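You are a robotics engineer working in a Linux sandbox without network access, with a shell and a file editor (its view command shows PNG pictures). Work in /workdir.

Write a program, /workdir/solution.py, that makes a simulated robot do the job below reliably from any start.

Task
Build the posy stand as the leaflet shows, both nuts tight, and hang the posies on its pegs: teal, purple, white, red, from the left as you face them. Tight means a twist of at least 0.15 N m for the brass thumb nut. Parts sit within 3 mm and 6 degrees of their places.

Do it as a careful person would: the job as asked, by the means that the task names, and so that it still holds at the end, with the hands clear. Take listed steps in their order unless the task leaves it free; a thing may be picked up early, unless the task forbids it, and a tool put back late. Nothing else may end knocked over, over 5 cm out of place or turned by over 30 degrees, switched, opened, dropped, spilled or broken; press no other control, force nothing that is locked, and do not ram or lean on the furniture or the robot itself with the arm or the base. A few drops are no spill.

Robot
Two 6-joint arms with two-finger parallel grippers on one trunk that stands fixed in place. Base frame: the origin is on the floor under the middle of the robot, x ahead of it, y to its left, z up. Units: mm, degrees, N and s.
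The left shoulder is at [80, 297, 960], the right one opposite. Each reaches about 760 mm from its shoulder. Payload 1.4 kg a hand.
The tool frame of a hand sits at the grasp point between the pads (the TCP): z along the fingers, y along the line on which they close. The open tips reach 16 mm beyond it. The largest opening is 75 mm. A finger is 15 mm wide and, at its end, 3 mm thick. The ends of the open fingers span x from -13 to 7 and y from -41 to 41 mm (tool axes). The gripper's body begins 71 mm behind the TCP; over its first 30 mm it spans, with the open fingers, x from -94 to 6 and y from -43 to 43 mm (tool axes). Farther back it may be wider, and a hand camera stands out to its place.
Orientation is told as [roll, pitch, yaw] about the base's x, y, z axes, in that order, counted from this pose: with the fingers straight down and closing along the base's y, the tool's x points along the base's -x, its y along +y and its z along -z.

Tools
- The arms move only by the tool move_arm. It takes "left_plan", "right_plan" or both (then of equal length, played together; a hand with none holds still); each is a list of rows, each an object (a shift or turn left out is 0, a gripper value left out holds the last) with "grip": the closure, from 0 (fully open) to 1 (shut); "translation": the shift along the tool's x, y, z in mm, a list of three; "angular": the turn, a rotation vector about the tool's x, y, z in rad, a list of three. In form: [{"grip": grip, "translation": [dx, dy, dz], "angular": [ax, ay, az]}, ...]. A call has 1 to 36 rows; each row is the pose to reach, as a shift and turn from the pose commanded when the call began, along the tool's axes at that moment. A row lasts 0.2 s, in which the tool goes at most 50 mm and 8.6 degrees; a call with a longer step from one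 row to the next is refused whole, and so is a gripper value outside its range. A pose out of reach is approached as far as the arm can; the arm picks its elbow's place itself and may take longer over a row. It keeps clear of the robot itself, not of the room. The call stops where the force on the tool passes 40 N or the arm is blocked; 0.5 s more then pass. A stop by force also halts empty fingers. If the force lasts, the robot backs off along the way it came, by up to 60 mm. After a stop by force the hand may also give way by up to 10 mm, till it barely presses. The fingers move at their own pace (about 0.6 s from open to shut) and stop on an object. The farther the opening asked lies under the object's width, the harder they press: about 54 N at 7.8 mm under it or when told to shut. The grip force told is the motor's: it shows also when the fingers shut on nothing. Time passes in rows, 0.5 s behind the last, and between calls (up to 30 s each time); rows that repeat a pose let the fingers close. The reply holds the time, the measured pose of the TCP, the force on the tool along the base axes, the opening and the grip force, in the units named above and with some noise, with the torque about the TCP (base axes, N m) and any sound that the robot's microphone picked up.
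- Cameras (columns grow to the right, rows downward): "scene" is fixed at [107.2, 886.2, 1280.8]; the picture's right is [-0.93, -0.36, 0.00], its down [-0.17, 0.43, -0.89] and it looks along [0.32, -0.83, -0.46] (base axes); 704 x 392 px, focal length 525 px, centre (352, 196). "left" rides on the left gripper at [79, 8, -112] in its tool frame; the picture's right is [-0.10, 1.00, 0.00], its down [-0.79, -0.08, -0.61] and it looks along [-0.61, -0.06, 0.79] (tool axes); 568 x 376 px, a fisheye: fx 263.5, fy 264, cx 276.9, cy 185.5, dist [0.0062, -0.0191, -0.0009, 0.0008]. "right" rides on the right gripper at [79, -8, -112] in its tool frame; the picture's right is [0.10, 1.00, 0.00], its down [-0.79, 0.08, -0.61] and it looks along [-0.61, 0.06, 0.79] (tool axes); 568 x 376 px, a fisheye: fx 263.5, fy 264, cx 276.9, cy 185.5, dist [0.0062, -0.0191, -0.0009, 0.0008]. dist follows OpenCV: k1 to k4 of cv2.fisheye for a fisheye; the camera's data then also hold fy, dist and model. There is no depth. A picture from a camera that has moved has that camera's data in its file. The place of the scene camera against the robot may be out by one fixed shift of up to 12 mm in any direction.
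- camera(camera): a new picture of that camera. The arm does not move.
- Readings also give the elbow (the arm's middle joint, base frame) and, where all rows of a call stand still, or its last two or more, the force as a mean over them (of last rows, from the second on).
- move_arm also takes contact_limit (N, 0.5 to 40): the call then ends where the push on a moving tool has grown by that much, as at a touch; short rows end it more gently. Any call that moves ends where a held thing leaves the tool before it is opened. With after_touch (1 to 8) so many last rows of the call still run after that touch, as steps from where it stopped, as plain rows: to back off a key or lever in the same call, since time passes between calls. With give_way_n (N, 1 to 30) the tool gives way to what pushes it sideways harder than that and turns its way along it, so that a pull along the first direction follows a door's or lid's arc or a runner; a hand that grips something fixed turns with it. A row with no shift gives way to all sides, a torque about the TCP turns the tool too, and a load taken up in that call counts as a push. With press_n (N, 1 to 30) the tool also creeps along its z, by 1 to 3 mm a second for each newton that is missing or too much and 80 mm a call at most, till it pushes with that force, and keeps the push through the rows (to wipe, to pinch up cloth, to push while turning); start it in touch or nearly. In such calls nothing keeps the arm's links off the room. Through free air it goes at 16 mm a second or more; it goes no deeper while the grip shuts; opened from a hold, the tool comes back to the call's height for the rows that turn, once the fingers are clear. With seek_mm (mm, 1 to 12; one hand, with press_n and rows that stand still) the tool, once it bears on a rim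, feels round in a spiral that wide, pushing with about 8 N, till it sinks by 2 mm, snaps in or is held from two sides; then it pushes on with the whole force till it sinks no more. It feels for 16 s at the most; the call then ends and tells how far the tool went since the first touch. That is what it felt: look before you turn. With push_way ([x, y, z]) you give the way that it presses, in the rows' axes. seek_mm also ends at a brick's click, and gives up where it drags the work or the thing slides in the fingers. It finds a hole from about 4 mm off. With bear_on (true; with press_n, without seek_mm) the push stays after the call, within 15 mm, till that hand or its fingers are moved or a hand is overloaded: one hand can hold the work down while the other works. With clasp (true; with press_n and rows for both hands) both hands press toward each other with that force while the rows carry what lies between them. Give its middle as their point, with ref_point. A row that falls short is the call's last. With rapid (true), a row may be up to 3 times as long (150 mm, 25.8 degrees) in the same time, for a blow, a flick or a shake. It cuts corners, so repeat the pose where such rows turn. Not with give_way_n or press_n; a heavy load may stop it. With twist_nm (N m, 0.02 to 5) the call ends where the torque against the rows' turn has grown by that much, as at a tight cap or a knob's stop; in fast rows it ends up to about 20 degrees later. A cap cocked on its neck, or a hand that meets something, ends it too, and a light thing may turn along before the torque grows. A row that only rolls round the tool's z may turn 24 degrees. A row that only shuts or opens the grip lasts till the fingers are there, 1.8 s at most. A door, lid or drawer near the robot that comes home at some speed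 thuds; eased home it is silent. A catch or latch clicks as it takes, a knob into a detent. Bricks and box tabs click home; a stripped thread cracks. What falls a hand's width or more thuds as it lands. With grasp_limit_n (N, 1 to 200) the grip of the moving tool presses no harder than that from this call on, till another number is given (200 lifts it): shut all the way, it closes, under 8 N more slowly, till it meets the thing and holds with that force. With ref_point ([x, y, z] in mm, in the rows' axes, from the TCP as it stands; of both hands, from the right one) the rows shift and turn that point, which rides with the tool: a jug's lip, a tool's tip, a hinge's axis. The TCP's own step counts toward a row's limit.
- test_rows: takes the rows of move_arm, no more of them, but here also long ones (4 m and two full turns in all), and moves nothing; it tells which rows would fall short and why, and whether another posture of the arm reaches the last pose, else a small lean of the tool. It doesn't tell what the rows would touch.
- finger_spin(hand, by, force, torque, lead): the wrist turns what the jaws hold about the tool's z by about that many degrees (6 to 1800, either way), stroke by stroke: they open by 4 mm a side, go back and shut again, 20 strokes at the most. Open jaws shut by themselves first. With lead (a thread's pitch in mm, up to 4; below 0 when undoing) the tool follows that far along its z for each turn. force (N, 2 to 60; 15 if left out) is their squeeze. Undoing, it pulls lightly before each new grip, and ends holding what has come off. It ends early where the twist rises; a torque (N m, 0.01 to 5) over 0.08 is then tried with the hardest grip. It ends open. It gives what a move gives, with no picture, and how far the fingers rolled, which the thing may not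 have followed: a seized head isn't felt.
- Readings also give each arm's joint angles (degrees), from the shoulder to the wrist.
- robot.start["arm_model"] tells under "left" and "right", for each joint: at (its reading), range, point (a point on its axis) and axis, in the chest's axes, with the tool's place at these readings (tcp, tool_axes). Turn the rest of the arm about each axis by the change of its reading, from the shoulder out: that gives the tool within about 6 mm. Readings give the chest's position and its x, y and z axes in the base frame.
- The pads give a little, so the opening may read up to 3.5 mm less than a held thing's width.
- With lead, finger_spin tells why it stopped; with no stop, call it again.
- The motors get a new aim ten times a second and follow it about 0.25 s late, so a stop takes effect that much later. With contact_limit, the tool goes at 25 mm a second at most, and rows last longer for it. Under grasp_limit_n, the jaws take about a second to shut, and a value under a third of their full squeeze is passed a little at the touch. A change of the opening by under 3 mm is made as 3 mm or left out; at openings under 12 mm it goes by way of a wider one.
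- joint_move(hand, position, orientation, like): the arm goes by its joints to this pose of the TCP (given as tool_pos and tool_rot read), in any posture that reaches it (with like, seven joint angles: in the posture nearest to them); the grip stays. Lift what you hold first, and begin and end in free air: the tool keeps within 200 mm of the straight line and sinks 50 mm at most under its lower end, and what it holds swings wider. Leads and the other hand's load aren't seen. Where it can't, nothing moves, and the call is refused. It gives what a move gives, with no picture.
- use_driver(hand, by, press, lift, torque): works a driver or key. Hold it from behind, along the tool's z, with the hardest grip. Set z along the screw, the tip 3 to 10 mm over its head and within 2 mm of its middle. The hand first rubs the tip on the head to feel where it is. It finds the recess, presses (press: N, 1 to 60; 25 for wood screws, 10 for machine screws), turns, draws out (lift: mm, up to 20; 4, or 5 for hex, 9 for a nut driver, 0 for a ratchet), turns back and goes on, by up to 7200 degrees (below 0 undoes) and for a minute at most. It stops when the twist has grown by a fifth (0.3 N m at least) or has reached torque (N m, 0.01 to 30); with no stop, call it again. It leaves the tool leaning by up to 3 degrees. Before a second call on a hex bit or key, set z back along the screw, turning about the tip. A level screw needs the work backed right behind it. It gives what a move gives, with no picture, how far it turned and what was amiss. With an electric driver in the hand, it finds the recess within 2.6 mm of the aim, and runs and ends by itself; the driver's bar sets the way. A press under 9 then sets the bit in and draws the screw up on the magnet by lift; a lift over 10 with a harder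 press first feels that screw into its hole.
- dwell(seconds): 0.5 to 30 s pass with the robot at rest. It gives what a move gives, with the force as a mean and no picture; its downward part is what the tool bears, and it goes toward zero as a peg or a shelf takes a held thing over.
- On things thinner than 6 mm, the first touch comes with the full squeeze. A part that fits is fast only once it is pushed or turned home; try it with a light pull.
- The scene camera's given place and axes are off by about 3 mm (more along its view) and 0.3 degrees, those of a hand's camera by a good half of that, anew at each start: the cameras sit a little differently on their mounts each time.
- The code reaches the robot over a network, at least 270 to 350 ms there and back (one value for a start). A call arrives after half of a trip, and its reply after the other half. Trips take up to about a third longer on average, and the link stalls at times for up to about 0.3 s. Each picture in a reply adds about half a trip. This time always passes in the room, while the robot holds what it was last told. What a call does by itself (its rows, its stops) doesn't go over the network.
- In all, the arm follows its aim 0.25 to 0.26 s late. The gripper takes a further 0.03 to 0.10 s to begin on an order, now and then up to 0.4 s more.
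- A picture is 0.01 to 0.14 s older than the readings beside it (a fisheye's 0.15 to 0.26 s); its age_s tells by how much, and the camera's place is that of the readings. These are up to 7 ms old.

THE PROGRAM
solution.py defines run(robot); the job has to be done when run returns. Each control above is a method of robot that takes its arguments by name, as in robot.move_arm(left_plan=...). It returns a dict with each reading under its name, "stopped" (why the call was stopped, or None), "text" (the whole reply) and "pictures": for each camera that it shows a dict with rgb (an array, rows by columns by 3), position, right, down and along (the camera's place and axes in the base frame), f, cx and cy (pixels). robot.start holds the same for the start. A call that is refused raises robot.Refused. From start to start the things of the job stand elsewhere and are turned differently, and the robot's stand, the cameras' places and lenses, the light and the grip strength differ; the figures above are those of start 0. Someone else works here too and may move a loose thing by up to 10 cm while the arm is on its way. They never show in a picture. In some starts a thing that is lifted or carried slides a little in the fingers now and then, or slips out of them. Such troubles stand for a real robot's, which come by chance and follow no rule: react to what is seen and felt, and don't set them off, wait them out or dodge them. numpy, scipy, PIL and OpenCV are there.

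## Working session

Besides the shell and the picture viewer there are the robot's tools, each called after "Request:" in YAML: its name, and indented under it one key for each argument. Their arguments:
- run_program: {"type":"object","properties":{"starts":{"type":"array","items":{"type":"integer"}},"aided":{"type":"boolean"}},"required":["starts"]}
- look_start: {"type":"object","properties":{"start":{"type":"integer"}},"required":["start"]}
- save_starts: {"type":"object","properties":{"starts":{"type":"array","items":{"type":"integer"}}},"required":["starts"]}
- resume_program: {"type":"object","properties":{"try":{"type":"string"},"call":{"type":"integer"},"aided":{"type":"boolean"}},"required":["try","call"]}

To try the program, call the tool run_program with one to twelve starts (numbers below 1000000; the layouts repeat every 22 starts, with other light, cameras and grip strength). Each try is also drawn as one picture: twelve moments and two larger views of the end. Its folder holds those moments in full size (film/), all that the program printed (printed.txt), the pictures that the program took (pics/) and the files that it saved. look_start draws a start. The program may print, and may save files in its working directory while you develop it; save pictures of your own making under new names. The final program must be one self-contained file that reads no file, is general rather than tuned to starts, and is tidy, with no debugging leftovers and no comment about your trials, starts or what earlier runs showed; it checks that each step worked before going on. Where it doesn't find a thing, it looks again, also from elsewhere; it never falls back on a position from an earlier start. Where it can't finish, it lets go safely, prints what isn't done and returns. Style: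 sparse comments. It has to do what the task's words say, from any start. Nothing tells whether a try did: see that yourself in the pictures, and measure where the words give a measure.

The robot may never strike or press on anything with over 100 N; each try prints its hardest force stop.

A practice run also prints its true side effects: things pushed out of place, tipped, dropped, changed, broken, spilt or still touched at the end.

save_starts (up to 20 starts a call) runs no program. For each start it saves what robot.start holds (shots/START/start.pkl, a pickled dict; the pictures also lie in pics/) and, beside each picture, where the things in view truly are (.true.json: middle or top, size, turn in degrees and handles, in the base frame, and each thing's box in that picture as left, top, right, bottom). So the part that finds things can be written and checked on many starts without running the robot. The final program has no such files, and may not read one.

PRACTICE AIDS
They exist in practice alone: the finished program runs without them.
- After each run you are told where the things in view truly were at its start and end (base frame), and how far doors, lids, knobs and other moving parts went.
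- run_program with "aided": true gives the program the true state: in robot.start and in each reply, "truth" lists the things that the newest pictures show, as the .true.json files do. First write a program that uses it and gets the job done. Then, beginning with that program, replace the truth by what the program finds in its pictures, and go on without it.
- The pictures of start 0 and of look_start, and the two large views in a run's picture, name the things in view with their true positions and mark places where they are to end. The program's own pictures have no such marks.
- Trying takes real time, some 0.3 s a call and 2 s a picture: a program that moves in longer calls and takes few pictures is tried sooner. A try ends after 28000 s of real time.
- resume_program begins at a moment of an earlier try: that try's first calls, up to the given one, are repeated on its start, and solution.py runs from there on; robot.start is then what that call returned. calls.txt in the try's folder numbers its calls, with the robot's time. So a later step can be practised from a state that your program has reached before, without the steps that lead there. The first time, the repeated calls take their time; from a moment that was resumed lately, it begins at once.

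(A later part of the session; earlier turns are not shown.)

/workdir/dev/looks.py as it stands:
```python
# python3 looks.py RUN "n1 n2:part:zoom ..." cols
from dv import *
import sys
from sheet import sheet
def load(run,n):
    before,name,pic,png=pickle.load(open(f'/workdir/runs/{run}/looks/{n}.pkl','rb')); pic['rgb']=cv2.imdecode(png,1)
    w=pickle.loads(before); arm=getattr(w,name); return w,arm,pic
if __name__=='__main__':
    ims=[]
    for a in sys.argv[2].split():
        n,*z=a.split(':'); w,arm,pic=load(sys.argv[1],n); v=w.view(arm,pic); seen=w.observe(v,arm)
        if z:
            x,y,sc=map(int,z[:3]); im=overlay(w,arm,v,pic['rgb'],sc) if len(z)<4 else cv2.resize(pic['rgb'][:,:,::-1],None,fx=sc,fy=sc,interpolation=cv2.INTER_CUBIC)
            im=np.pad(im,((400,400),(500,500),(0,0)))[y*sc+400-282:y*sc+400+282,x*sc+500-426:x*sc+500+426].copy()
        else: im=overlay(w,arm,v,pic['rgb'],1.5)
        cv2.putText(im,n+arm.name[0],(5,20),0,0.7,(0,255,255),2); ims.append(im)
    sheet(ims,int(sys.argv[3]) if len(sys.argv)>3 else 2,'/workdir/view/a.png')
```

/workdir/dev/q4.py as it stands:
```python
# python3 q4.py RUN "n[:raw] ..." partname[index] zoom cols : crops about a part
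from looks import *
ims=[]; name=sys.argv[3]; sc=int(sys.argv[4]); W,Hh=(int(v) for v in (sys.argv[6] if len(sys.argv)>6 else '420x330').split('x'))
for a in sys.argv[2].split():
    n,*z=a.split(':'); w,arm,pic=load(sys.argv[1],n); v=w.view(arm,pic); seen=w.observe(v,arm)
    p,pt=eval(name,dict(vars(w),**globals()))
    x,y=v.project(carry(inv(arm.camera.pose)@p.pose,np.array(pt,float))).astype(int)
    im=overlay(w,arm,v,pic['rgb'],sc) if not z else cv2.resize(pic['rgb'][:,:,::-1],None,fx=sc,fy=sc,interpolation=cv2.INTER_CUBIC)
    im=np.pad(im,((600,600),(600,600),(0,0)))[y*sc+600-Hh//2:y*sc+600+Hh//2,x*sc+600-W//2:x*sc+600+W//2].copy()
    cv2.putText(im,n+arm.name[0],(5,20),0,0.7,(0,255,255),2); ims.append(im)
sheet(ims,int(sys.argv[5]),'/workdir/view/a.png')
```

View /workdir/view/a.png

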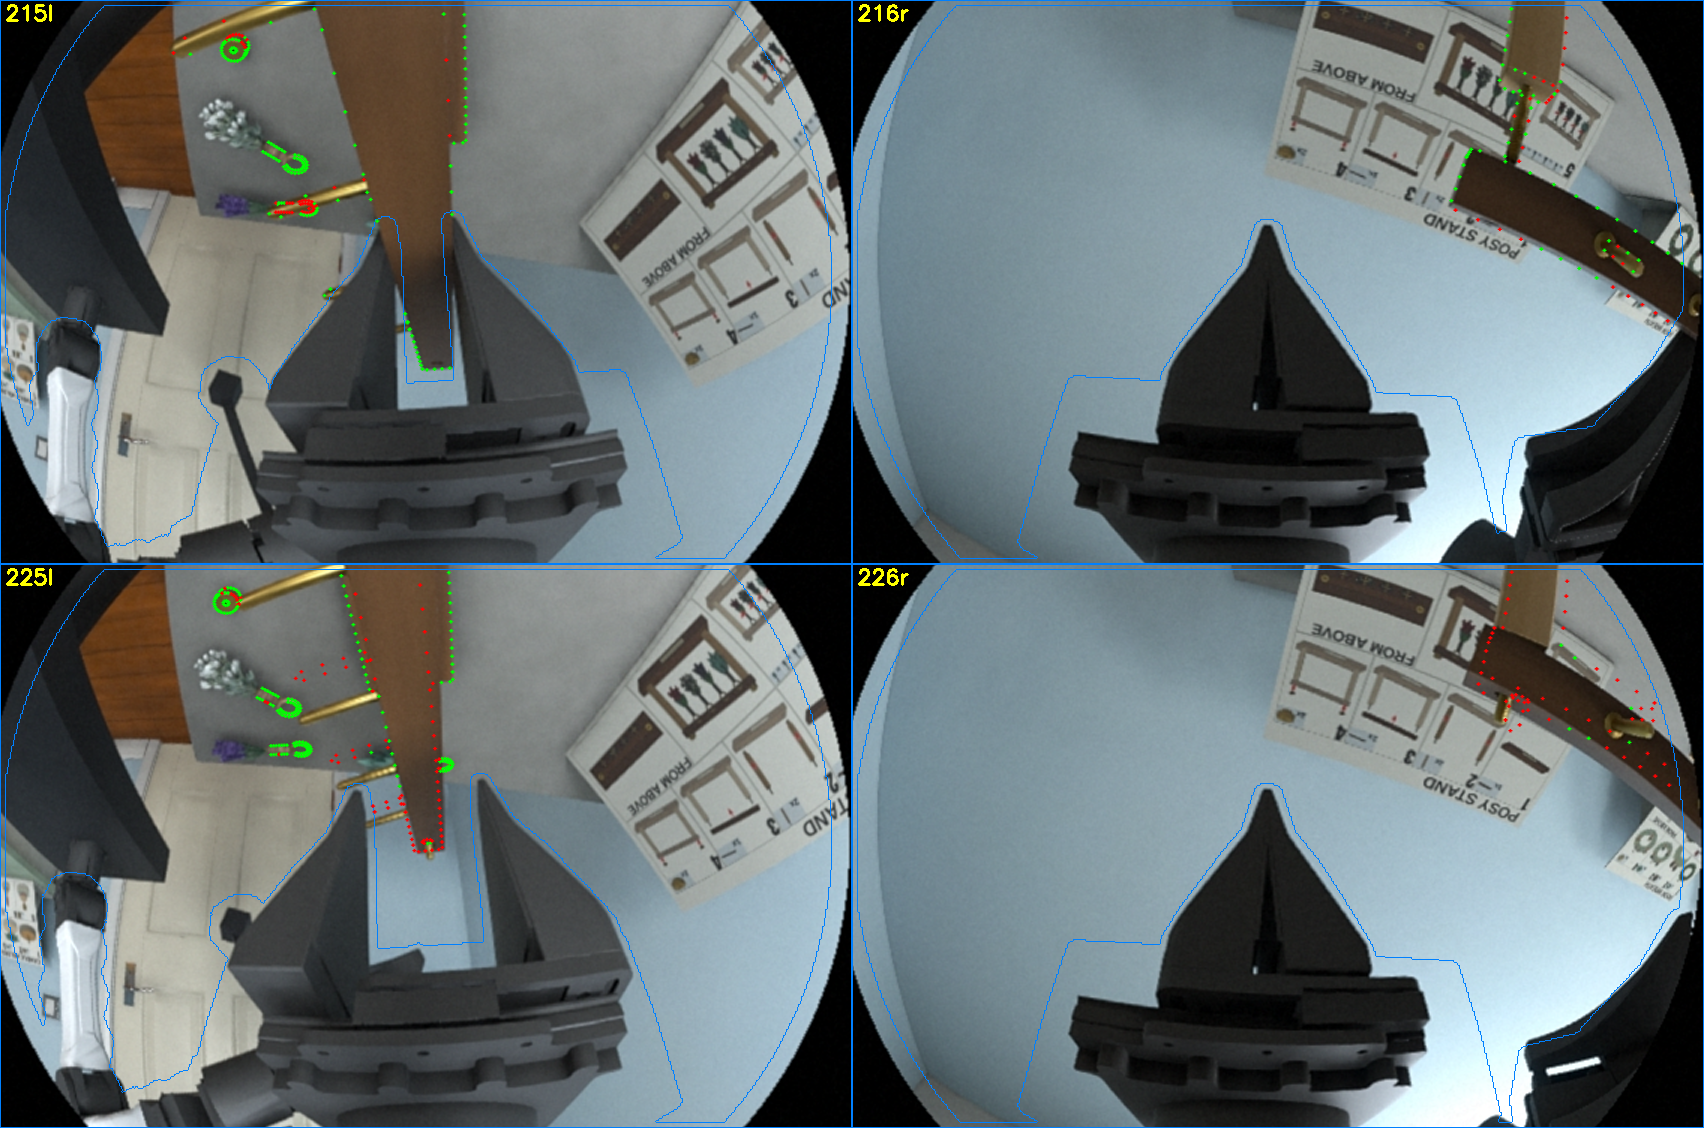

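```bash
cd /workdir/dev; export OMP_NUM_THREADS=1; cat > tr.py <<'E'
# python3 tr.py RUN "n ..." name : truth of named things
import json,sys
for n in sys.argv[2].split():
    try: T=json.load(open(f'/workdir/runs/{sys.argv[1]}/looks/{n}.json'))
    except Exception: print(n,'-'); continue
    print(n,[(t['name'].split()[-1][:4] if 'posy' not in t['name'] else t['name'].split()[0],[int(v) for v in t['centre']],int(t['yaw']),t['tilt']) for t in T if any(k in t['name'] for k in sys.argv[3].split(',')) and 'leaf' not in t['name']])
E
python3 tr.py 029_start203 "148 157 161 169 193 208 306 317 371" nut,post; python3 q4.py 029_start203 "157 161 161:r 169 169:r 193 193:r 306 306:r 317 317:r 371" "right.held or left.held,(0,0,0)" 4 4
```

```text
148 [('post', [452, 130, 860], -175, 0), ('post', [474, -140, 860], -85, 0), ('nut', [227, 91, 747], -163, 0), ('nut', [301, -138, 747], -38, 0)]
157 [('post', [452, 130, 860], -175, 0), ('post', [474, -140, 860], -85, 0), ('nut', [227, 91, 747], -163, 0), ('nut', [471, -138, 1006], 179, 1)]
161 [('post', [452, 130, 860], -175, 0), ('post', [474, -140, 860], -85, 0), ('nut', [227, 91, 747], -163, 0), ('nut', [473, -142, 986], -112, 1)]
169 [('post', [452, 129, 861], -175, 0), ('post', [474, -139, 861], -86, 0), ('nut', [227, 91, 747], -163, 0), ('nut', [471, -139, 989], -165, 1)]
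193 [('post', [452, 129, 860], -175, 0), ('post', [474, -139, 861], -85, 0), ('nut', [227, 91, 747], -163, 0), ('nut', [472, -141, 988], -113, 1)]
208 [('post', [452, 129, 860], -175, 0), ('post', [474, -139, 861], -85, 0), ('nut', [227, 91, 747], -163, 0), ('nut', [471, -139, 988], -165, 1)]
306 [('post', [452, 129, 861], -175, 0), ('post', [474, -139, 861], -85, 0), ('nut', [227, 91, 747], -163, 0), ('nut', [469, -143, 992], -38, 89)]
317 [('post', [452, 129, 861], -175, 0), ('post', [474, -139, 861], -85, 0), ('nut', [227, 91, 747], -163, 0), ('nut', [470, -138, 992], -122, 103)]
371 [('post', [452, 130, 860], -175, 0), ('post', [474, -139, 860], -85, 0), ('nut', [227, 91, 747], -163, 0), ('nut', [471, -141, 989], -68, 103)]
```

View /workdir/view/a.png

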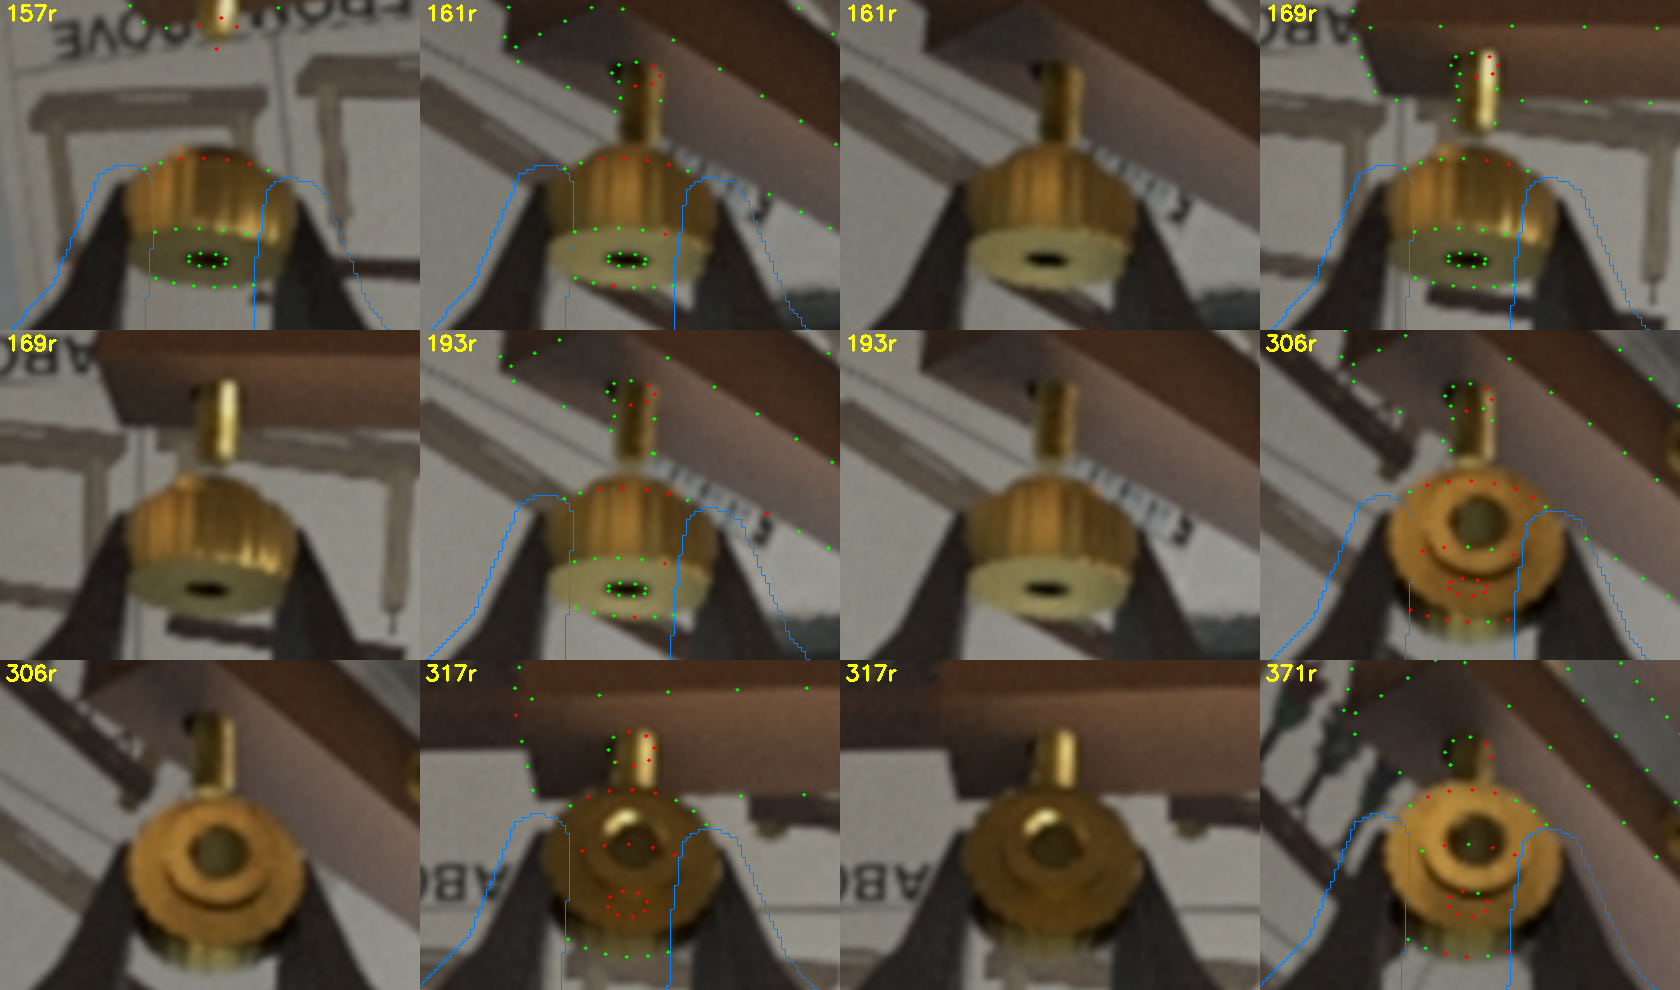

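```bash
cd /workdir/dev; wc -l src/*.py; cat src/a_geometry.py src/b_shapes.py src/c_vision.py
```

```text
  177 src/a_geometry.py
  154 src/b_shapes.py
  190 src/c_vision.py
  177 src/d_filter.py
  185 src/e_search.py
  225 src/f_motion.py
  275 src/g_handling.py
  453 src/h_job.py
 1836 total
"""Builds the posy stand and hangs the posies on it.

Edge models of the parts are fitted to the hand cameras' pictures. One Kalman filter holds the
parts' poses and the arms' calibration, and all moves are planned on that estimate.
Lengths are in mm; poses are 4x4 matrices, singly or in stacks.
"""
from functools import lru_cache
from itertools import product
from types import SimpleNamespace

import cv2
import numpy as np
from numpy.linalg import inv, norm
from scipy.spatial.transform import Rotation

X, Y, Z = np.eye(3)
DEG = np.pi / 180
TABLE = 740.0


# Geometry

def unit(v):
    return v / np.maximum(norm(v, axis=-1, keepdims=True), 1e-12)


def pose(R=np.eye(3), p=(0, 0, 0)):
    T = np.tile(np.eye(4), np.broadcast_shapes(np.shape(R)[:-2], np.shape(p)[:-1]) + (1, 1))
    T[..., :3, :3], T[..., :3, 3] = R, p
    return T


def shift(x=0.0, y=0.0, z=0.0):
    return pose(p=np.stack(np.broadcast_arrays(x, y, z), -1))


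def spin(axis, degrees):
    K, a = np.cross(np.eye(3), axis), np.asarray(degrees)[..., None, None] * DEG
    return pose(np.eye(3) + np.sin(a) * K + (1 - np.cos(a)) * (K @ K))


def about(point, axis, degrees):
    return pose(p=point) @ spin(axis, degrees) @ pose(p=-np.asarray(point))


def place(T):
    return T[..., :3, 3]


def carry(T, points):
    origin = place(T)[..., None, :] if np.ndim(points) > 1 else place(T)
    return np.asarray(points, float) @ np.swapaxes(T[..., :3, :3], -1, -2) + origin


def nudge(d):
    d = np.array(d, float)
    return pose(Rotation.from_rotvec(d[..., 3:]).as_matrix(), d[..., :3])


def nudge_of(T):
    return np.concatenate([place(T), Rotation.from_matrix(T[..., :3, :3]).as_rotvec()], -1)


def twists(T):
    """Maps small motions in the frame T to twists about the world's origin."""
    A = np.zeros((6, 6))
    A[:3, :3] = A[3:, 3:] = T[:3, :3]
    A[:3, 3:] = np.cross(place(T), T[:3, :3].T).T
    return A


def blend(A, B, shares):
    return A @ nudge(np.multiply.outer(shares, nudge_of(inv(A) @ B)))


def gap(A, B):
    """Distance and angle in degrees between two poses."""
    d = nudge_of(inv(A) @ B)
    return norm(d[..., :3], axis=-1), norm(d[..., 3:], axis=-1) / DEG


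def yaw_of(T):
    return np.arctan2(T[..., 1, 0], T[..., 0, 0]) / DEG


def wrap(degrees, period=360.0):
    return (degrees + period / 2) % period - period / 2


def hand_pose(p, yaw=0.0, pitch=0.0, roll=0.0):
    return pose(p=p) @ spin(Z, yaw) @ spin(Y, pitch) @ spin(X, roll) @ spin(Y, 180)


def scatter(mm, degrees):
    return np.r_[np.broadcast_to(mm, 3), np.broadcast_to(degrees, 3) * DEG]


def grid(*axes):
    return np.stack(np.meshgrid(*axes, indexing="ij"), -1).reshape(-1, len(axes)).astype(float)


def box(lo, hi):
    return np.array([lo, hi], float)


def corners(bounds):
    return grid(*bounds.T)


def box_distance(points, bounds):
    d = np.maximum(bounds[0] - points, points - bounds[1])
    return norm(np.maximum(d, 0), axis=-1) + np.minimum(d.max(-1), 0)


def crosses(starts, ends, bounds, grow=0.0):
    step = ends - starts
    step = np.where(np.abs(step) < 1e-9, 1e-9, step)
    a, b = (bounds[0] - grow - starts) / step, (bounds[1] + grow - starts) / step
    enter, leave = np.minimum(a, b).max(-1), np.maximum(a, b).min(-1)
    return (enter < leave) & (leave > 0) & (enter < 1)


class Chain:
    """Kinematics of one arm: base yaw, shoulder, elbow, wrist pitch, wrist yaw, roll."""
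    LINKS = np.array([[0, 0, 0], [20, 0, 0], [0, 0, 264], [245, 0, 60], [74, 0, 0], [0, 0, 0]], float)
    AXES = np.array([Z, Y, Y, Y, Z, X])
    TOOL = shift(166.25, 0, -44) @ spin(Y, 90)
    LOW = np.array([-140, -88, -88, -88, -88, -118]) * DEG
    HIGH = np.array([140, 118, 85, 88, 88, 118]) * DEG
    MASSES = ((1, (0, 0, 132), 1.4), (2, (122, 0, 30), 1.0), (3, (37, 0, 0), 0.45),
              (4, (36, 0, 0), 0.4), (6, (-40, 0, -90), 0.7))
    STIFFNESS = np.array([80, 80, 80, 10, 10, 10]) * 1e3

    def __init__(self, root):
        self.root = np.array(root, float)

    def frames(self, q):
        T, out = pose(p=self.root), []
        for i, (link, axis) in enumerate(zip(self.LINKS, self.AXES)):
            T = T @ pose(p=link) @ spin(axis, q[..., i] / DEG)
            out.append(T)
        return np.array(out + [T @ self.TOOL])

    def tool(self, q):
        return self.frames(q)[6]

    def screws(self, frames):
        axes = np.einsum("nij,nj->ni", frames[:6, :3, :3], self.AXES)
        return np.r_[np.cross(place(frames[:6]), axes).T, axes.T]

    def torques(self, frames, point, force):
        return self.screws(frames).T @ np.r_[force, np.cross(point, force)]

    def weights(self, q):
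        """Gravity's torque on each joint in N m."""
        frames = self.frames(q)
        return sum(self.torques(frames, carry(frames[link], p), -9.81e-3 * kg * Z) * (np.arange(6) <= link)
                   for link, p, kg in self.MASSES)

    def solve(self, T, offsets=0.0):
        """Joint angles for a tool pose, and the room to the nearest limit in degrees."""
        w = carry(T, (-44, 0, -166.25)) - self.root
        yaw = np.arctan2(w[..., 1], w[..., 0])
        R = spin(Z, -yaw / DEG) @ T
        dip = np.arctan2(-R[..., 2, 2], R[..., 0, 2])
        bend = np.arcsin(np.clip(R[..., 1, 2], -1, 1))
        s, c = np.sin(dip), np.cos(dip)
        roll = np.arctan2(s * R[..., 0, 1] + c * R[..., 2, 1], -s * R[..., 0, 0] - c * R[..., 2, 0])
        r, h = np.hypot(w[..., 0], w[..., 1]) - 20 - 74 * c, w[..., 2] + 74 * s
        upper, fore, d = 264.0, np.hypot(245, 60), np.hypot(r, h)
        at_shoulder = np.arccos(np.clip((upper ** 2 + d * d - fore ** 2) / (2 * upper * d), -1, 1))
        at_elbow = np.arccos(np.clip((upper ** 2 + fore ** 2 - d * d) / (2 * upper * fore), -1, 1))
        shoulder = np.arctan2(r, h) - at_shoulder
        elbow = np.pi / 2 - at_elbow + np.arctan2(60, 245)
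        q = np.stack([yaw, shoulder, elbow, dip - shoulder - elbow, bend, roll], -1) - offsets
        room = np.minimum(q - self.LOW, self.HIGH - q).min(-1) / DEG
        return q, np.minimum(room, (upper + fore - 4 - d) / 2)


# Shapes

RIM, CREASE, HOLE = range(3)
SPAN, BASE_TOP, RAIL_TOP, NUT_TOP = 135.0, 26.0, 22.0, 14.0
TENON, SHOULDER, STUD_TIP = 19.5, 194.4, 229.5
PEGS = (-90.0, -30.0, 30.0, 90.0)
PEG_ROOT, PEG_TIP = np.array([0, -11, 11.0]), np.array([0, -44, 17.6])
RING, RING_RADIUS, RING_WIRE = 53.6, 12.3, 1.9
COLOURS = ("teal", "purple", "white", "red")


class Outline:
    """Points on a part's edges as seen from an eye, with their tangent and inward directions."""

    def __init__(self, eye):
        self.eye, self.rows, self.blocks = eye, [], []

    def add(self, points, steps, inward, sort, seen=True):
        columns = [np.broadcast_to(v, points.shape) for v in (points, steps, inward)]
        self.rows.append(np.column_stack(columns + [np.full(len(points), sort)])
                         [np.broadcast_to(seen, len(points))])

    def line(self, p, q, inward, sort, count):
        pad = min(0.25, 3 / norm(q - p))
        self.add(p + np.outer(np.linspace(pad, 1 - pad, count), q - p), (q - p) / count, inward, sort)

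    def block(self, bounds, counts, open_end=None):
        self.blocks.append(bounds)
        for a, i, j in product(range(3), (0, 1), (0, 1)):
            b, c = (a + 1) % 3, (a + 2) % 3
            p = bounds[0].copy()
            p[b], p[c] = bounds[i, b], bounds[j, c]
            q = p.copy()
            q[a] = bounds[1, a]
            faces = np.eye(3)[[b, c]] * [[2 * i - 1], [2 * j - 1]]
            facing = faces @ unit(self.eye - (p + q) / 2)
            if facing.max() > 0 and not 0 < facing.min() < 0.12 and not p[0] == q[0] == open_end:
                self.line(p, q, -faces.sum(0), CREASE if facing.min() > 0 else RIM, counts[a])

    def circle(self, count):
        a = np.arange(count) * 2 * np.pi / count
        out = np.c_[np.cos(a), np.sin(a), 0 * a]
        return out, np.cross(Z, out) * 2 * np.pi / count

    def bore(self, centre, radius):
        out, steps = self.circle(8)
        self.add(centre + radius * out, radius * steps, -out, HOLE, self.eye[2] > centre[2] + 0.3 * norm(self.eye - centre))

    def rod(self, p, q, radius, count, tip=True):
        along = unit(q - p)
        side = unit(np.cross(along, self.eye - p))
        for s in (-1, 1):
            self.line(p + s * radius * side, q + s * radius * side, -s * side, RIM, count)
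        if tip:
            facing = along @ unit(self.eye - q)
            far = unit(np.cross(side, along)) * -np.sign(facing * (np.cross(side, along) @ (self.eye - q)))
            self.add((q + 0.7 * radius * far)[None], 2 * radius * side, -along, RIM, abs(facing) < 0.8)

    def result(self):
        rows = np.vstack(self.rows)
        for bounds in self.blocks:
            rows = rows[~crosses(rows[:, :3], self.eye, bounds, -0.3)]
        return rows[:, :3], rows[:, 3:6], rows[:, 6:9], rows[:, 9].astype(int)


def draw_base(o):
    o.block(BASE.solids[0], (30, 10, 3))
    square = 7.3 * np.array([[-1, -1, 0], [1, -1, 0], [1, 1, 0], [-1, 1, 0]])
    for x, i in product((-SPAN, SPAN), range(4)):
        centre, p, q = np.array([x, 0, BASE_TOP]), square[i - 1], square[i]
        if o.eye[2] > BASE_TOP + 0.15 * norm(o.eye - centre):
            o.line(centre + p, centre + q, -p - q, HOLE, 3)


def draw_post(o):
    o.block(POST.solids[0], (22, 5, 5))
    o.block(POST.solids[1], (4, 3, 3), open_end=TENON)
    o.rod(SHOULDER * X, STUD_TIP * X, 3.0, 6)


def draw_rail(o):
    o.block(RAIL.solids[0], (30, 4, 4))
    for x in (-SPAN, SPAN):
        o.bore(np.array([x, 0, RAIL_TOP]), 3.6)
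    for x in PEGS:
        o.rod(PEG_ROOT + x * X, PEG_TIP + x * X, 2.0, 4)


def draw_nut(o):
    radius, collar, waist = 11.9, 7.0, 4.0
    out, steps = o.circle(24)
    front = out @ o.eye > radius
    for z, facing in ((NUT_TOP, o.eye[2] > NUT_TOP), (waist, o.eye[2] < waist)):
        o.add(radius * out + z * Z, radius * steps, -out if facing else (9 - z) * Z, RIM, front != facing)
    o.add(radius * out + NUT_TOP * Z, radius * steps, -out, CREASE, front & (o.eye[2] > NUT_TOP + 0.15 * norm(o.eye)))
    o.add(collar * out, collar * steps, Z, RIM, (out @ unit(o.eye) > 0.5) & (0 < o.eye[2] < 0.4 * norm(o.eye)))
    if norm(o.eye[:2]) > 0.4 * abs(o.eye[2]):
        o.rod(waist * Z, NUT_TOP * Z, radius, 4, tip=False)
    o.bore(NUT_TOP * Z, 2.75)


def draw_posy(o):
    out, steps = o.circle(20)
    points = RING * X + RING_RADIUS * out
    side = unit(np.cross(steps, o.eye - points))
    for s in (-1, 1):
        o.add(points + s * RING_WIRE * side, RING_RADIUS * steps, -s * side, RIM, out[:, 0] > -0.7)
    o.rod(10 * X, 38 * X, 6.0, 7, tip=False)


class Kind:
    """rest is the origin's height when the part lies; extras are the thin bits around its solids."""

    def __init__(self, name, draw, rest, width, weight, solids, extras=()):
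        self.name, self.draw, self.rest, self.width, self.weight = name, draw, rest, width, weight
        self.middle = solids[0].mean(0)
        self.solids, self.boxes = solids, solids + list(extras)
        self.cloud = np.vstack([grid(*(np.linspace(lo, hi, 2 + int((hi - lo) / 18)) for lo, hi in b.T))
                                for b in self.boxes])


BASE = Kind("base", draw_base, 0, 90, 4.8, [box((-160, -45, 0), (160, 45, BASE_TOP))])
POST = Kind("post", draw_post, 11, 22, 0.66,
             [box((TENON, -11, -11), (SHOULDER, 11, 11)), box((0, -7, -7), (TENON, 7, 7))],
             [box((SHOULDER, -3, -3), (STUD_TIP, 3, 3))])
RAIL = Kind("rail", draw_rail, 0, 22, 1.0, [box((-152, -11, 0), (152, 11, RAIL_TOP))],
             [box((x - 2, -44, 9), (x + 2, -11, 20)) for x in PEGS])
NUT = Kind("nut", draw_nut, 0, 23, 0.3, [box((-10.5, -10.5, 0), (10.5, 10.5, NUT_TOP))])
POSY = Kind("posy", draw_posy, 11, 12, 0.15, [box((-69, -22, -11), (-15, 22, 11)), box((-15, -12, -9), (6, 12, 9))],
             [box((6, -6, -6), (40, 6, 6)), box((40, -14, -2), (68, 14, 2))])

STUD_TOP = BASE_TOP - TENON + STUD_TIP
RAIL_SEAT = shift(z=BASE_TOP - TENON + SHOULDER)
# What rises over the base: the posts, the rail with its pegs, the hanging posies.
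FRAME = [box((-148, -13, 0), (-122, 13, STUD_TOP + 4)), box((122, -13, 0), (148, 13, STUD_TOP + 4)),
         box((-152, -45, 195), (152, 11, 225)), box((-115, -40, 80), (115, -15, 225))]

# A finger's sections: z, its back edge's x, its thickness.
FINGER = np.array([[16, -8, 3], [8, -13, 3.5], [-2, -20, 5], [-12, -27, 7], [-27, -36, 14],
                   [-43, -45, 20], [-55, -53, 24], [-68, -60, 24]])
PALM = grid(np.linspace(-94, 6, 5), np.linspace(-46, 46, 7), (-61, -80, -101))
# Balls round the rest of the arm: frame, centre, radius.
BALLS = np.array([[1, 0, 0, z, 48] for z in (0, 65, 130, 195, 264)]
                 + [[2, x, 0, 60, 42] for x in (50, 100, 150, 200, 245)]
                 + [[3, 70, 0, z, 42] for z in (0, 40)]
                 + [[6, -44, 0, z, 36] for z in (-120, -150)]
                 + [[6, x, 0, -118, 9] for x in (10, 30, 50)] + [[6, 82, 0, -118, 24]], float)


def finger(side, opening, sections=FINGER):
    return np.array([[x, side * (opening / 2 + y), z] for z, back, thick in sections
                     for x in (6, (6 + back) / 2, back) for y in (0, thick)])


# Pictures

def sample(image, uv):
    flat = uv.reshape(len(uv), -1, 2).astype(np.float32)
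    values = cv2.remap(image, flat, None, cv2.INTER_LINEAR, borderMode=cv2.BORDER_REPLICATE)
    return values.reshape(uv.shape[:-1] + image.shape[2:])


def ramp(value, low, high):
    return np.clip((value - low) / (high - low), 0, 1)


def warmth(rgb):
    return (rgb[..., 0] - rgb[..., 2]) / (rgb[..., 0] + rgb[..., 2] + 20)


def woodiness(rgb):
    """Sunlight warms the table a little, so bright things must be warmer to count as wood or brass."""
    return ramp(warmth(rgb) - 0.06 * ramp(rgb[..., 0], 90, 170), 0.03, 0.12).astype(np.float32)


def balanced(rgb):
    """Makes the table grey, and gives brass that glares its yellow back."""
    tones = cv2.blur(rgb, (5, 5))[::4, ::4].reshape(-1, 3)
    tones = tones[(tones.min(1) > 70) & (tones.max(1) < 240)]
    tints, cast = np.log(tones / tones.mean(1, keepdims=True)), np.zeros(3)
    for radius in (0.2, 0.1, 0.05, 0.04):
        near = norm(tints - cast, axis=1) < radius
        if near.sum() > 50:
            cast = np.median(tints[near], 0)
    glare = ramp(rgb[..., :2].min(-1), 235, 252)
    return (rgb / np.exp(cast) * (1 - glare[..., None] * [0, 0, 0.35])).astype(np.float32)


class View:
    """One fisheye picture, with the distance at which the robot itself blocks each pixel."""

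    def __init__(self, picture):
        self.focal = np.array([picture["f"], picture["fy"]])
        self.centre, self.dist = np.array([picture["cx"], picture["cy"]]), picture["dist"]
        self.rgb = cv2.GaussianBlur(balanced(picture["rgb"].astype(np.float32)), (0, 0), 0.5)
        self.wood = woodiness(self.rgb)
        self.size = np.array(self.wood.shape[::-1])
        rows, columns = np.indices(self.wood.shape)
        inside = np.hypot(columns - self.centre[0], rows - self.centre[1]) < 1.05 * self.focal[0]
        inside[:4] = inside[-4:] = inside[:, :4] = inside[:, -4:] = False
        self.free = np.where(inside, 1e4, 0).astype(np.float32)

    def project(self, points):
        r = np.maximum(np.hypot(points[..., 0], points[..., 1]), 1e-9)
        angle = np.arctan2(r, points[..., 2])
        bent = angle * np.polyval(np.r_[self.dist[::-1], 1], np.minimum(angle, 1.5) ** 2)
        return points[..., :2] * (bent / r)[..., None] * self.focal + self.centre

    def block(self, points, margin):
        ahead = points[points[:, 2] > 0]
        if len(ahead) > 2:
            hull, mask = cv2.convexHull(np.int32(self.project(ahead).round())), np.zeros(self.free.shape, np.uint8)
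            cv2.fillConvexPoly(mask, hull, 1)
            cv2.polylines(mask, [hull], True, 1, 2 * margin + 1)
            np.minimum(self.free, norm(ahead, axis=1).min(), out=self.free, where=mask > 0)

    def shows(self, points):
        pixel = np.clip(self.project(points).round().astype(int), 0, self.size - 1)
        return norm(points, axis=-1) < self.free[pixel[..., 1], pixel[..., 0]]

    def edges(self, uv, normal, sort, reach):
        """Offset along each inward normal to the likeliest edge of its sort, and that edge's quality."""
        t, side = np.arange(-reach - 2, reach + 2.01, 0.5), normal[:, None, ::-1] * [-1, 1]
        line = uv[:, None] + t[:, None] * normal[:, None]
        rgb = sum(sample(self.rgb, line + k * side) for k in (-1, 0, 1)) / 3
        light, t = rgb.mean(2), t[4:-4]
        level = light.mean(1, keepdims=True) + 20

        def rise(a, k):
            return a[:, 4 + k:a.shape[1] - 4 + k] - a[:, 4 - k:a.shape[1] - 4 - k]

        step = np.hypot(rise(light, 1), 1.5 * rise(rgb[..., 0] - rgb[..., 2], 1)) / level
        gate = np.choose(sort[:, None], [0.15 + ramp(rise(warmth(rgb), 3), 0, 0.08), 0.6,
                                         0.05 + ramp(-rise(light, 3) / level, 0, 0.15)])
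        peak = np.zeros(step.shape, bool)
        peak[:, 1:-1] = (step[:, 1:-1] >= step[:, :-2]) & (step[:, 1:-1] > step[:, 2:])
        quality = ramp(step, 0, 0.08) * gate * peak
        merit = quality * (0.6 + np.minimum(step, 0.3)) * np.exp(-0.5 * (t / (0.8 * reach)) ** 2)
        row, i = np.arange(len(uv)), np.clip(merit.argmax(1), 1, len(t) - 2)
        a, b, c = step[row, i - 1], step[row, i], step[row, i + 1]
        return t[i] + np.clip(0.25 * (a - c) / np.minimum(a - 2 * b + c, -1e-9), -0.5, 0.5), quality[row, i]


def trace(view, kind, T, others):
    """The visible edge points of a part at the pose T in the camera's frame."""
    outline = Outline(place(inv(T)))
    kind.draw(outline)
    local, steps, inward, sort = outline.result()
    points = carry(T, local)
    seen = view.shows(points)
    for other, U in others:
        back = inv(U)
        start, eye = carry(back, points), place(back)
        for bounds in other.solids:
            seen &= ~crosses(start, eye, bounds, 0.7)
            sort[(sort == RIM) & crosses(start, 5 * start - 4 * eye, bounds, 1.5)] = CREASE
    if seen.sum() < 8:
        return None
    local, points, uv = local[seen], points[seen], view.project(points[seen])
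    slope = np.stack([view.project(points + 0.01 * axis) - uv for axis in T[:3, :3].T], 2) / 0.01
    tangent = np.einsum("nij,nj->ni", slope, steps[seen])
    normal = unit(tangent[:, ::-1] * [1, -1])
    normal *= np.where(np.einsum("ni,nij,nj->n", normal, slope, inward[seen]) < 0, -1, 1)[:, None]
    motion = np.concatenate([slope, np.cross(local[:, None], slope)], 2)
    return SimpleNamespace(pose=T, uv=uv, normal=normal, sort=sort[seen], motion=motion, share=seen.mean(),
                           across=np.einsum("ni,nij->nj", normal, motion),
                           weight=np.minimum(norm(tangent, axis=1) / 2.5, 1))


def rough_fit(view, edges, roots, rng, count=900):
    """Anneals a swarm drawn from the prior toward the rims of wood and brass. Gives its best member."""
    uv, normal, weight, sort = (np.concatenate([getattr(e, n) for e in edges]) for n in ("uv", "normal", "weight", "sort"))
    motion = np.concatenate([e.motion @ root for e, root in zip(edges, roots)])
    doubt = norm(np.einsum("ni,nij->nj", normal, motion), axis=1)
    chosen = rng.permutation(np.flatnonzero((sort == RIM) & (norm(motion, axis=(1, 2)) > 1.5)))[:260]
    if len(chosen) < 8:
        return np.zeros(motion.shape[2])
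    uv, normal, weight = uv[chosen], normal[chosen], weight[chosen] / weight[chosen].sum()
    modes = np.linalg.svd(motion[chosen].reshape(2 * len(uv), -1), full_matrices=False)[2][:8].T
    motion, size = (motion[chosen] @ modes).reshape(2 * len(uv), -1), modes.shape[1]
    best, spread = np.zeros((1, size)), 1.2 * np.eye(size)
    for width in (10, 7, 5, 3.5, 2.5, 1.7, 1.2, 1):
        if width > 1.2 * np.percentile(doubt[chosen], 90):
            continue
        wood = cv2.GaussianBlur(view.wood, (0, 0), 0.7 * width)
        swarm = best[rng.integers(len(best), size=count)] + rng.standard_normal((count, size)) @ spread.T
        swarm[:len(best)] = best
        at = uv + (swarm @ motion.T).reshape(count, -1, 2)
        merit = (sample(wood, at + width * normal) - sample(wood, at - width * normal)) @ weight
        best = swarm[np.argsort(0.003 * (swarm ** 2).sum(1) - merit)[:25]]
        spread = np.linalg.cholesky(inv(motion.T @ motion / len(uv) / (0.7 * width) ** 2 + 4 * np.eye(size)))
    return modes @ best[0]


def weigh(edge, error, scale):
    """What the edge points tell of a pose, allowing for a common swelling of the rim by blur."""
    A = np.c_[edge.across, edge.sort == RIM]
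    w = edge.weight * edge.quality / (1 + (error / scale) ** 2) ** 2 / 0.5 ** 2
    info, pull = (A.T * w) @ A, (A.T * w) @ edge.offset
    swell = info[:6, 6] / (info[6, 6] + 1 / 0.25 ** 2)
    return info[:6, :6] - np.outer(swell, info[6, :6]), pull[:6] - swell * pull[6]


def judge(edge, error):
    """The share of the edges that match: in all, and along the least confirmed motion."""
    hit = (np.abs(error) < 1.2) * ramp(edge.quality, 0.2, 0.5)
    w = edge.weight * np.where(edge.sort == CREASE, 0.3, 1)
    A = edge.across * scatter(1.5, 1.5)
    every, matched = (A.T * w) @ A + 3 * np.eye(6), (A.T * w * hit) @ A + 3 * np.eye(6)
    return hit @ w / w.sum(), np.linalg.eigvals(inv(every) @ matched).real.min()


def fit(view, items, prior, others, rng):
    """Fits the edges of several parts together, each a kind and a pose, under their joint prior."""
    def traces(d):
        posed = [(kind, T @ nudge(step)) for (kind, T), step in zip(items, d)]
        return [trace(view, *item, others + posed[:i] + posed[i + 1:]) for i, item in enumerate(posed)]

    count, root, firmness = len(items), np.linalg.cholesky(prior), inv(prior)
    d, reaches = np.zeros((count, 6)), (3, 2.5, 2, 2)
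    edges, roots = traces(d), root.reshape(count, 6, -1)
    doubt = max([np.percentile(norm(e.across @ r, axis=1), 90) for e, r in zip(edges, roots) if e], default=0)
    if doubt > 1.5:
        d = roots @ rough_fit(view, [e for e in edges if e], [r for e, r in zip(edges, roots) if e], rng)
    for reach in (6, 4) * int(doubt > 3) + reaches:
        edges, step = traces(d), np.zeros((count, 6))
        for e in filter(None, edges):
            e.offset, e.quality = view.edges(e.uv, e.normal, e.sort, reach)
        for scale in (0.6 * reach, 0.45 * reach, 0.35 * reach):
            info, pull = firmness.copy(), -firmness @ d.ravel()
            for i, e in enumerate(edges):
                if e:
                    e.info, e.pull = weigh(e, e.offset - e.across @ step[i], scale)
                    info[6 * i:6 * i + 6, 6 * i:6 * i + 6] += e.info
                    pull[6 * i:6 * i + 6] += e.pull
            step = np.linalg.solve(info, pull).reshape(count, 6)
        d = d + step
    for e, last in zip(edges, step):
        if e:
            e.match, e.firm = judge(e, e.offset - e.across @ last)
            e.good = e.match > (0.6 if e.firm > 0.3 else 0.72)
    return edges
```

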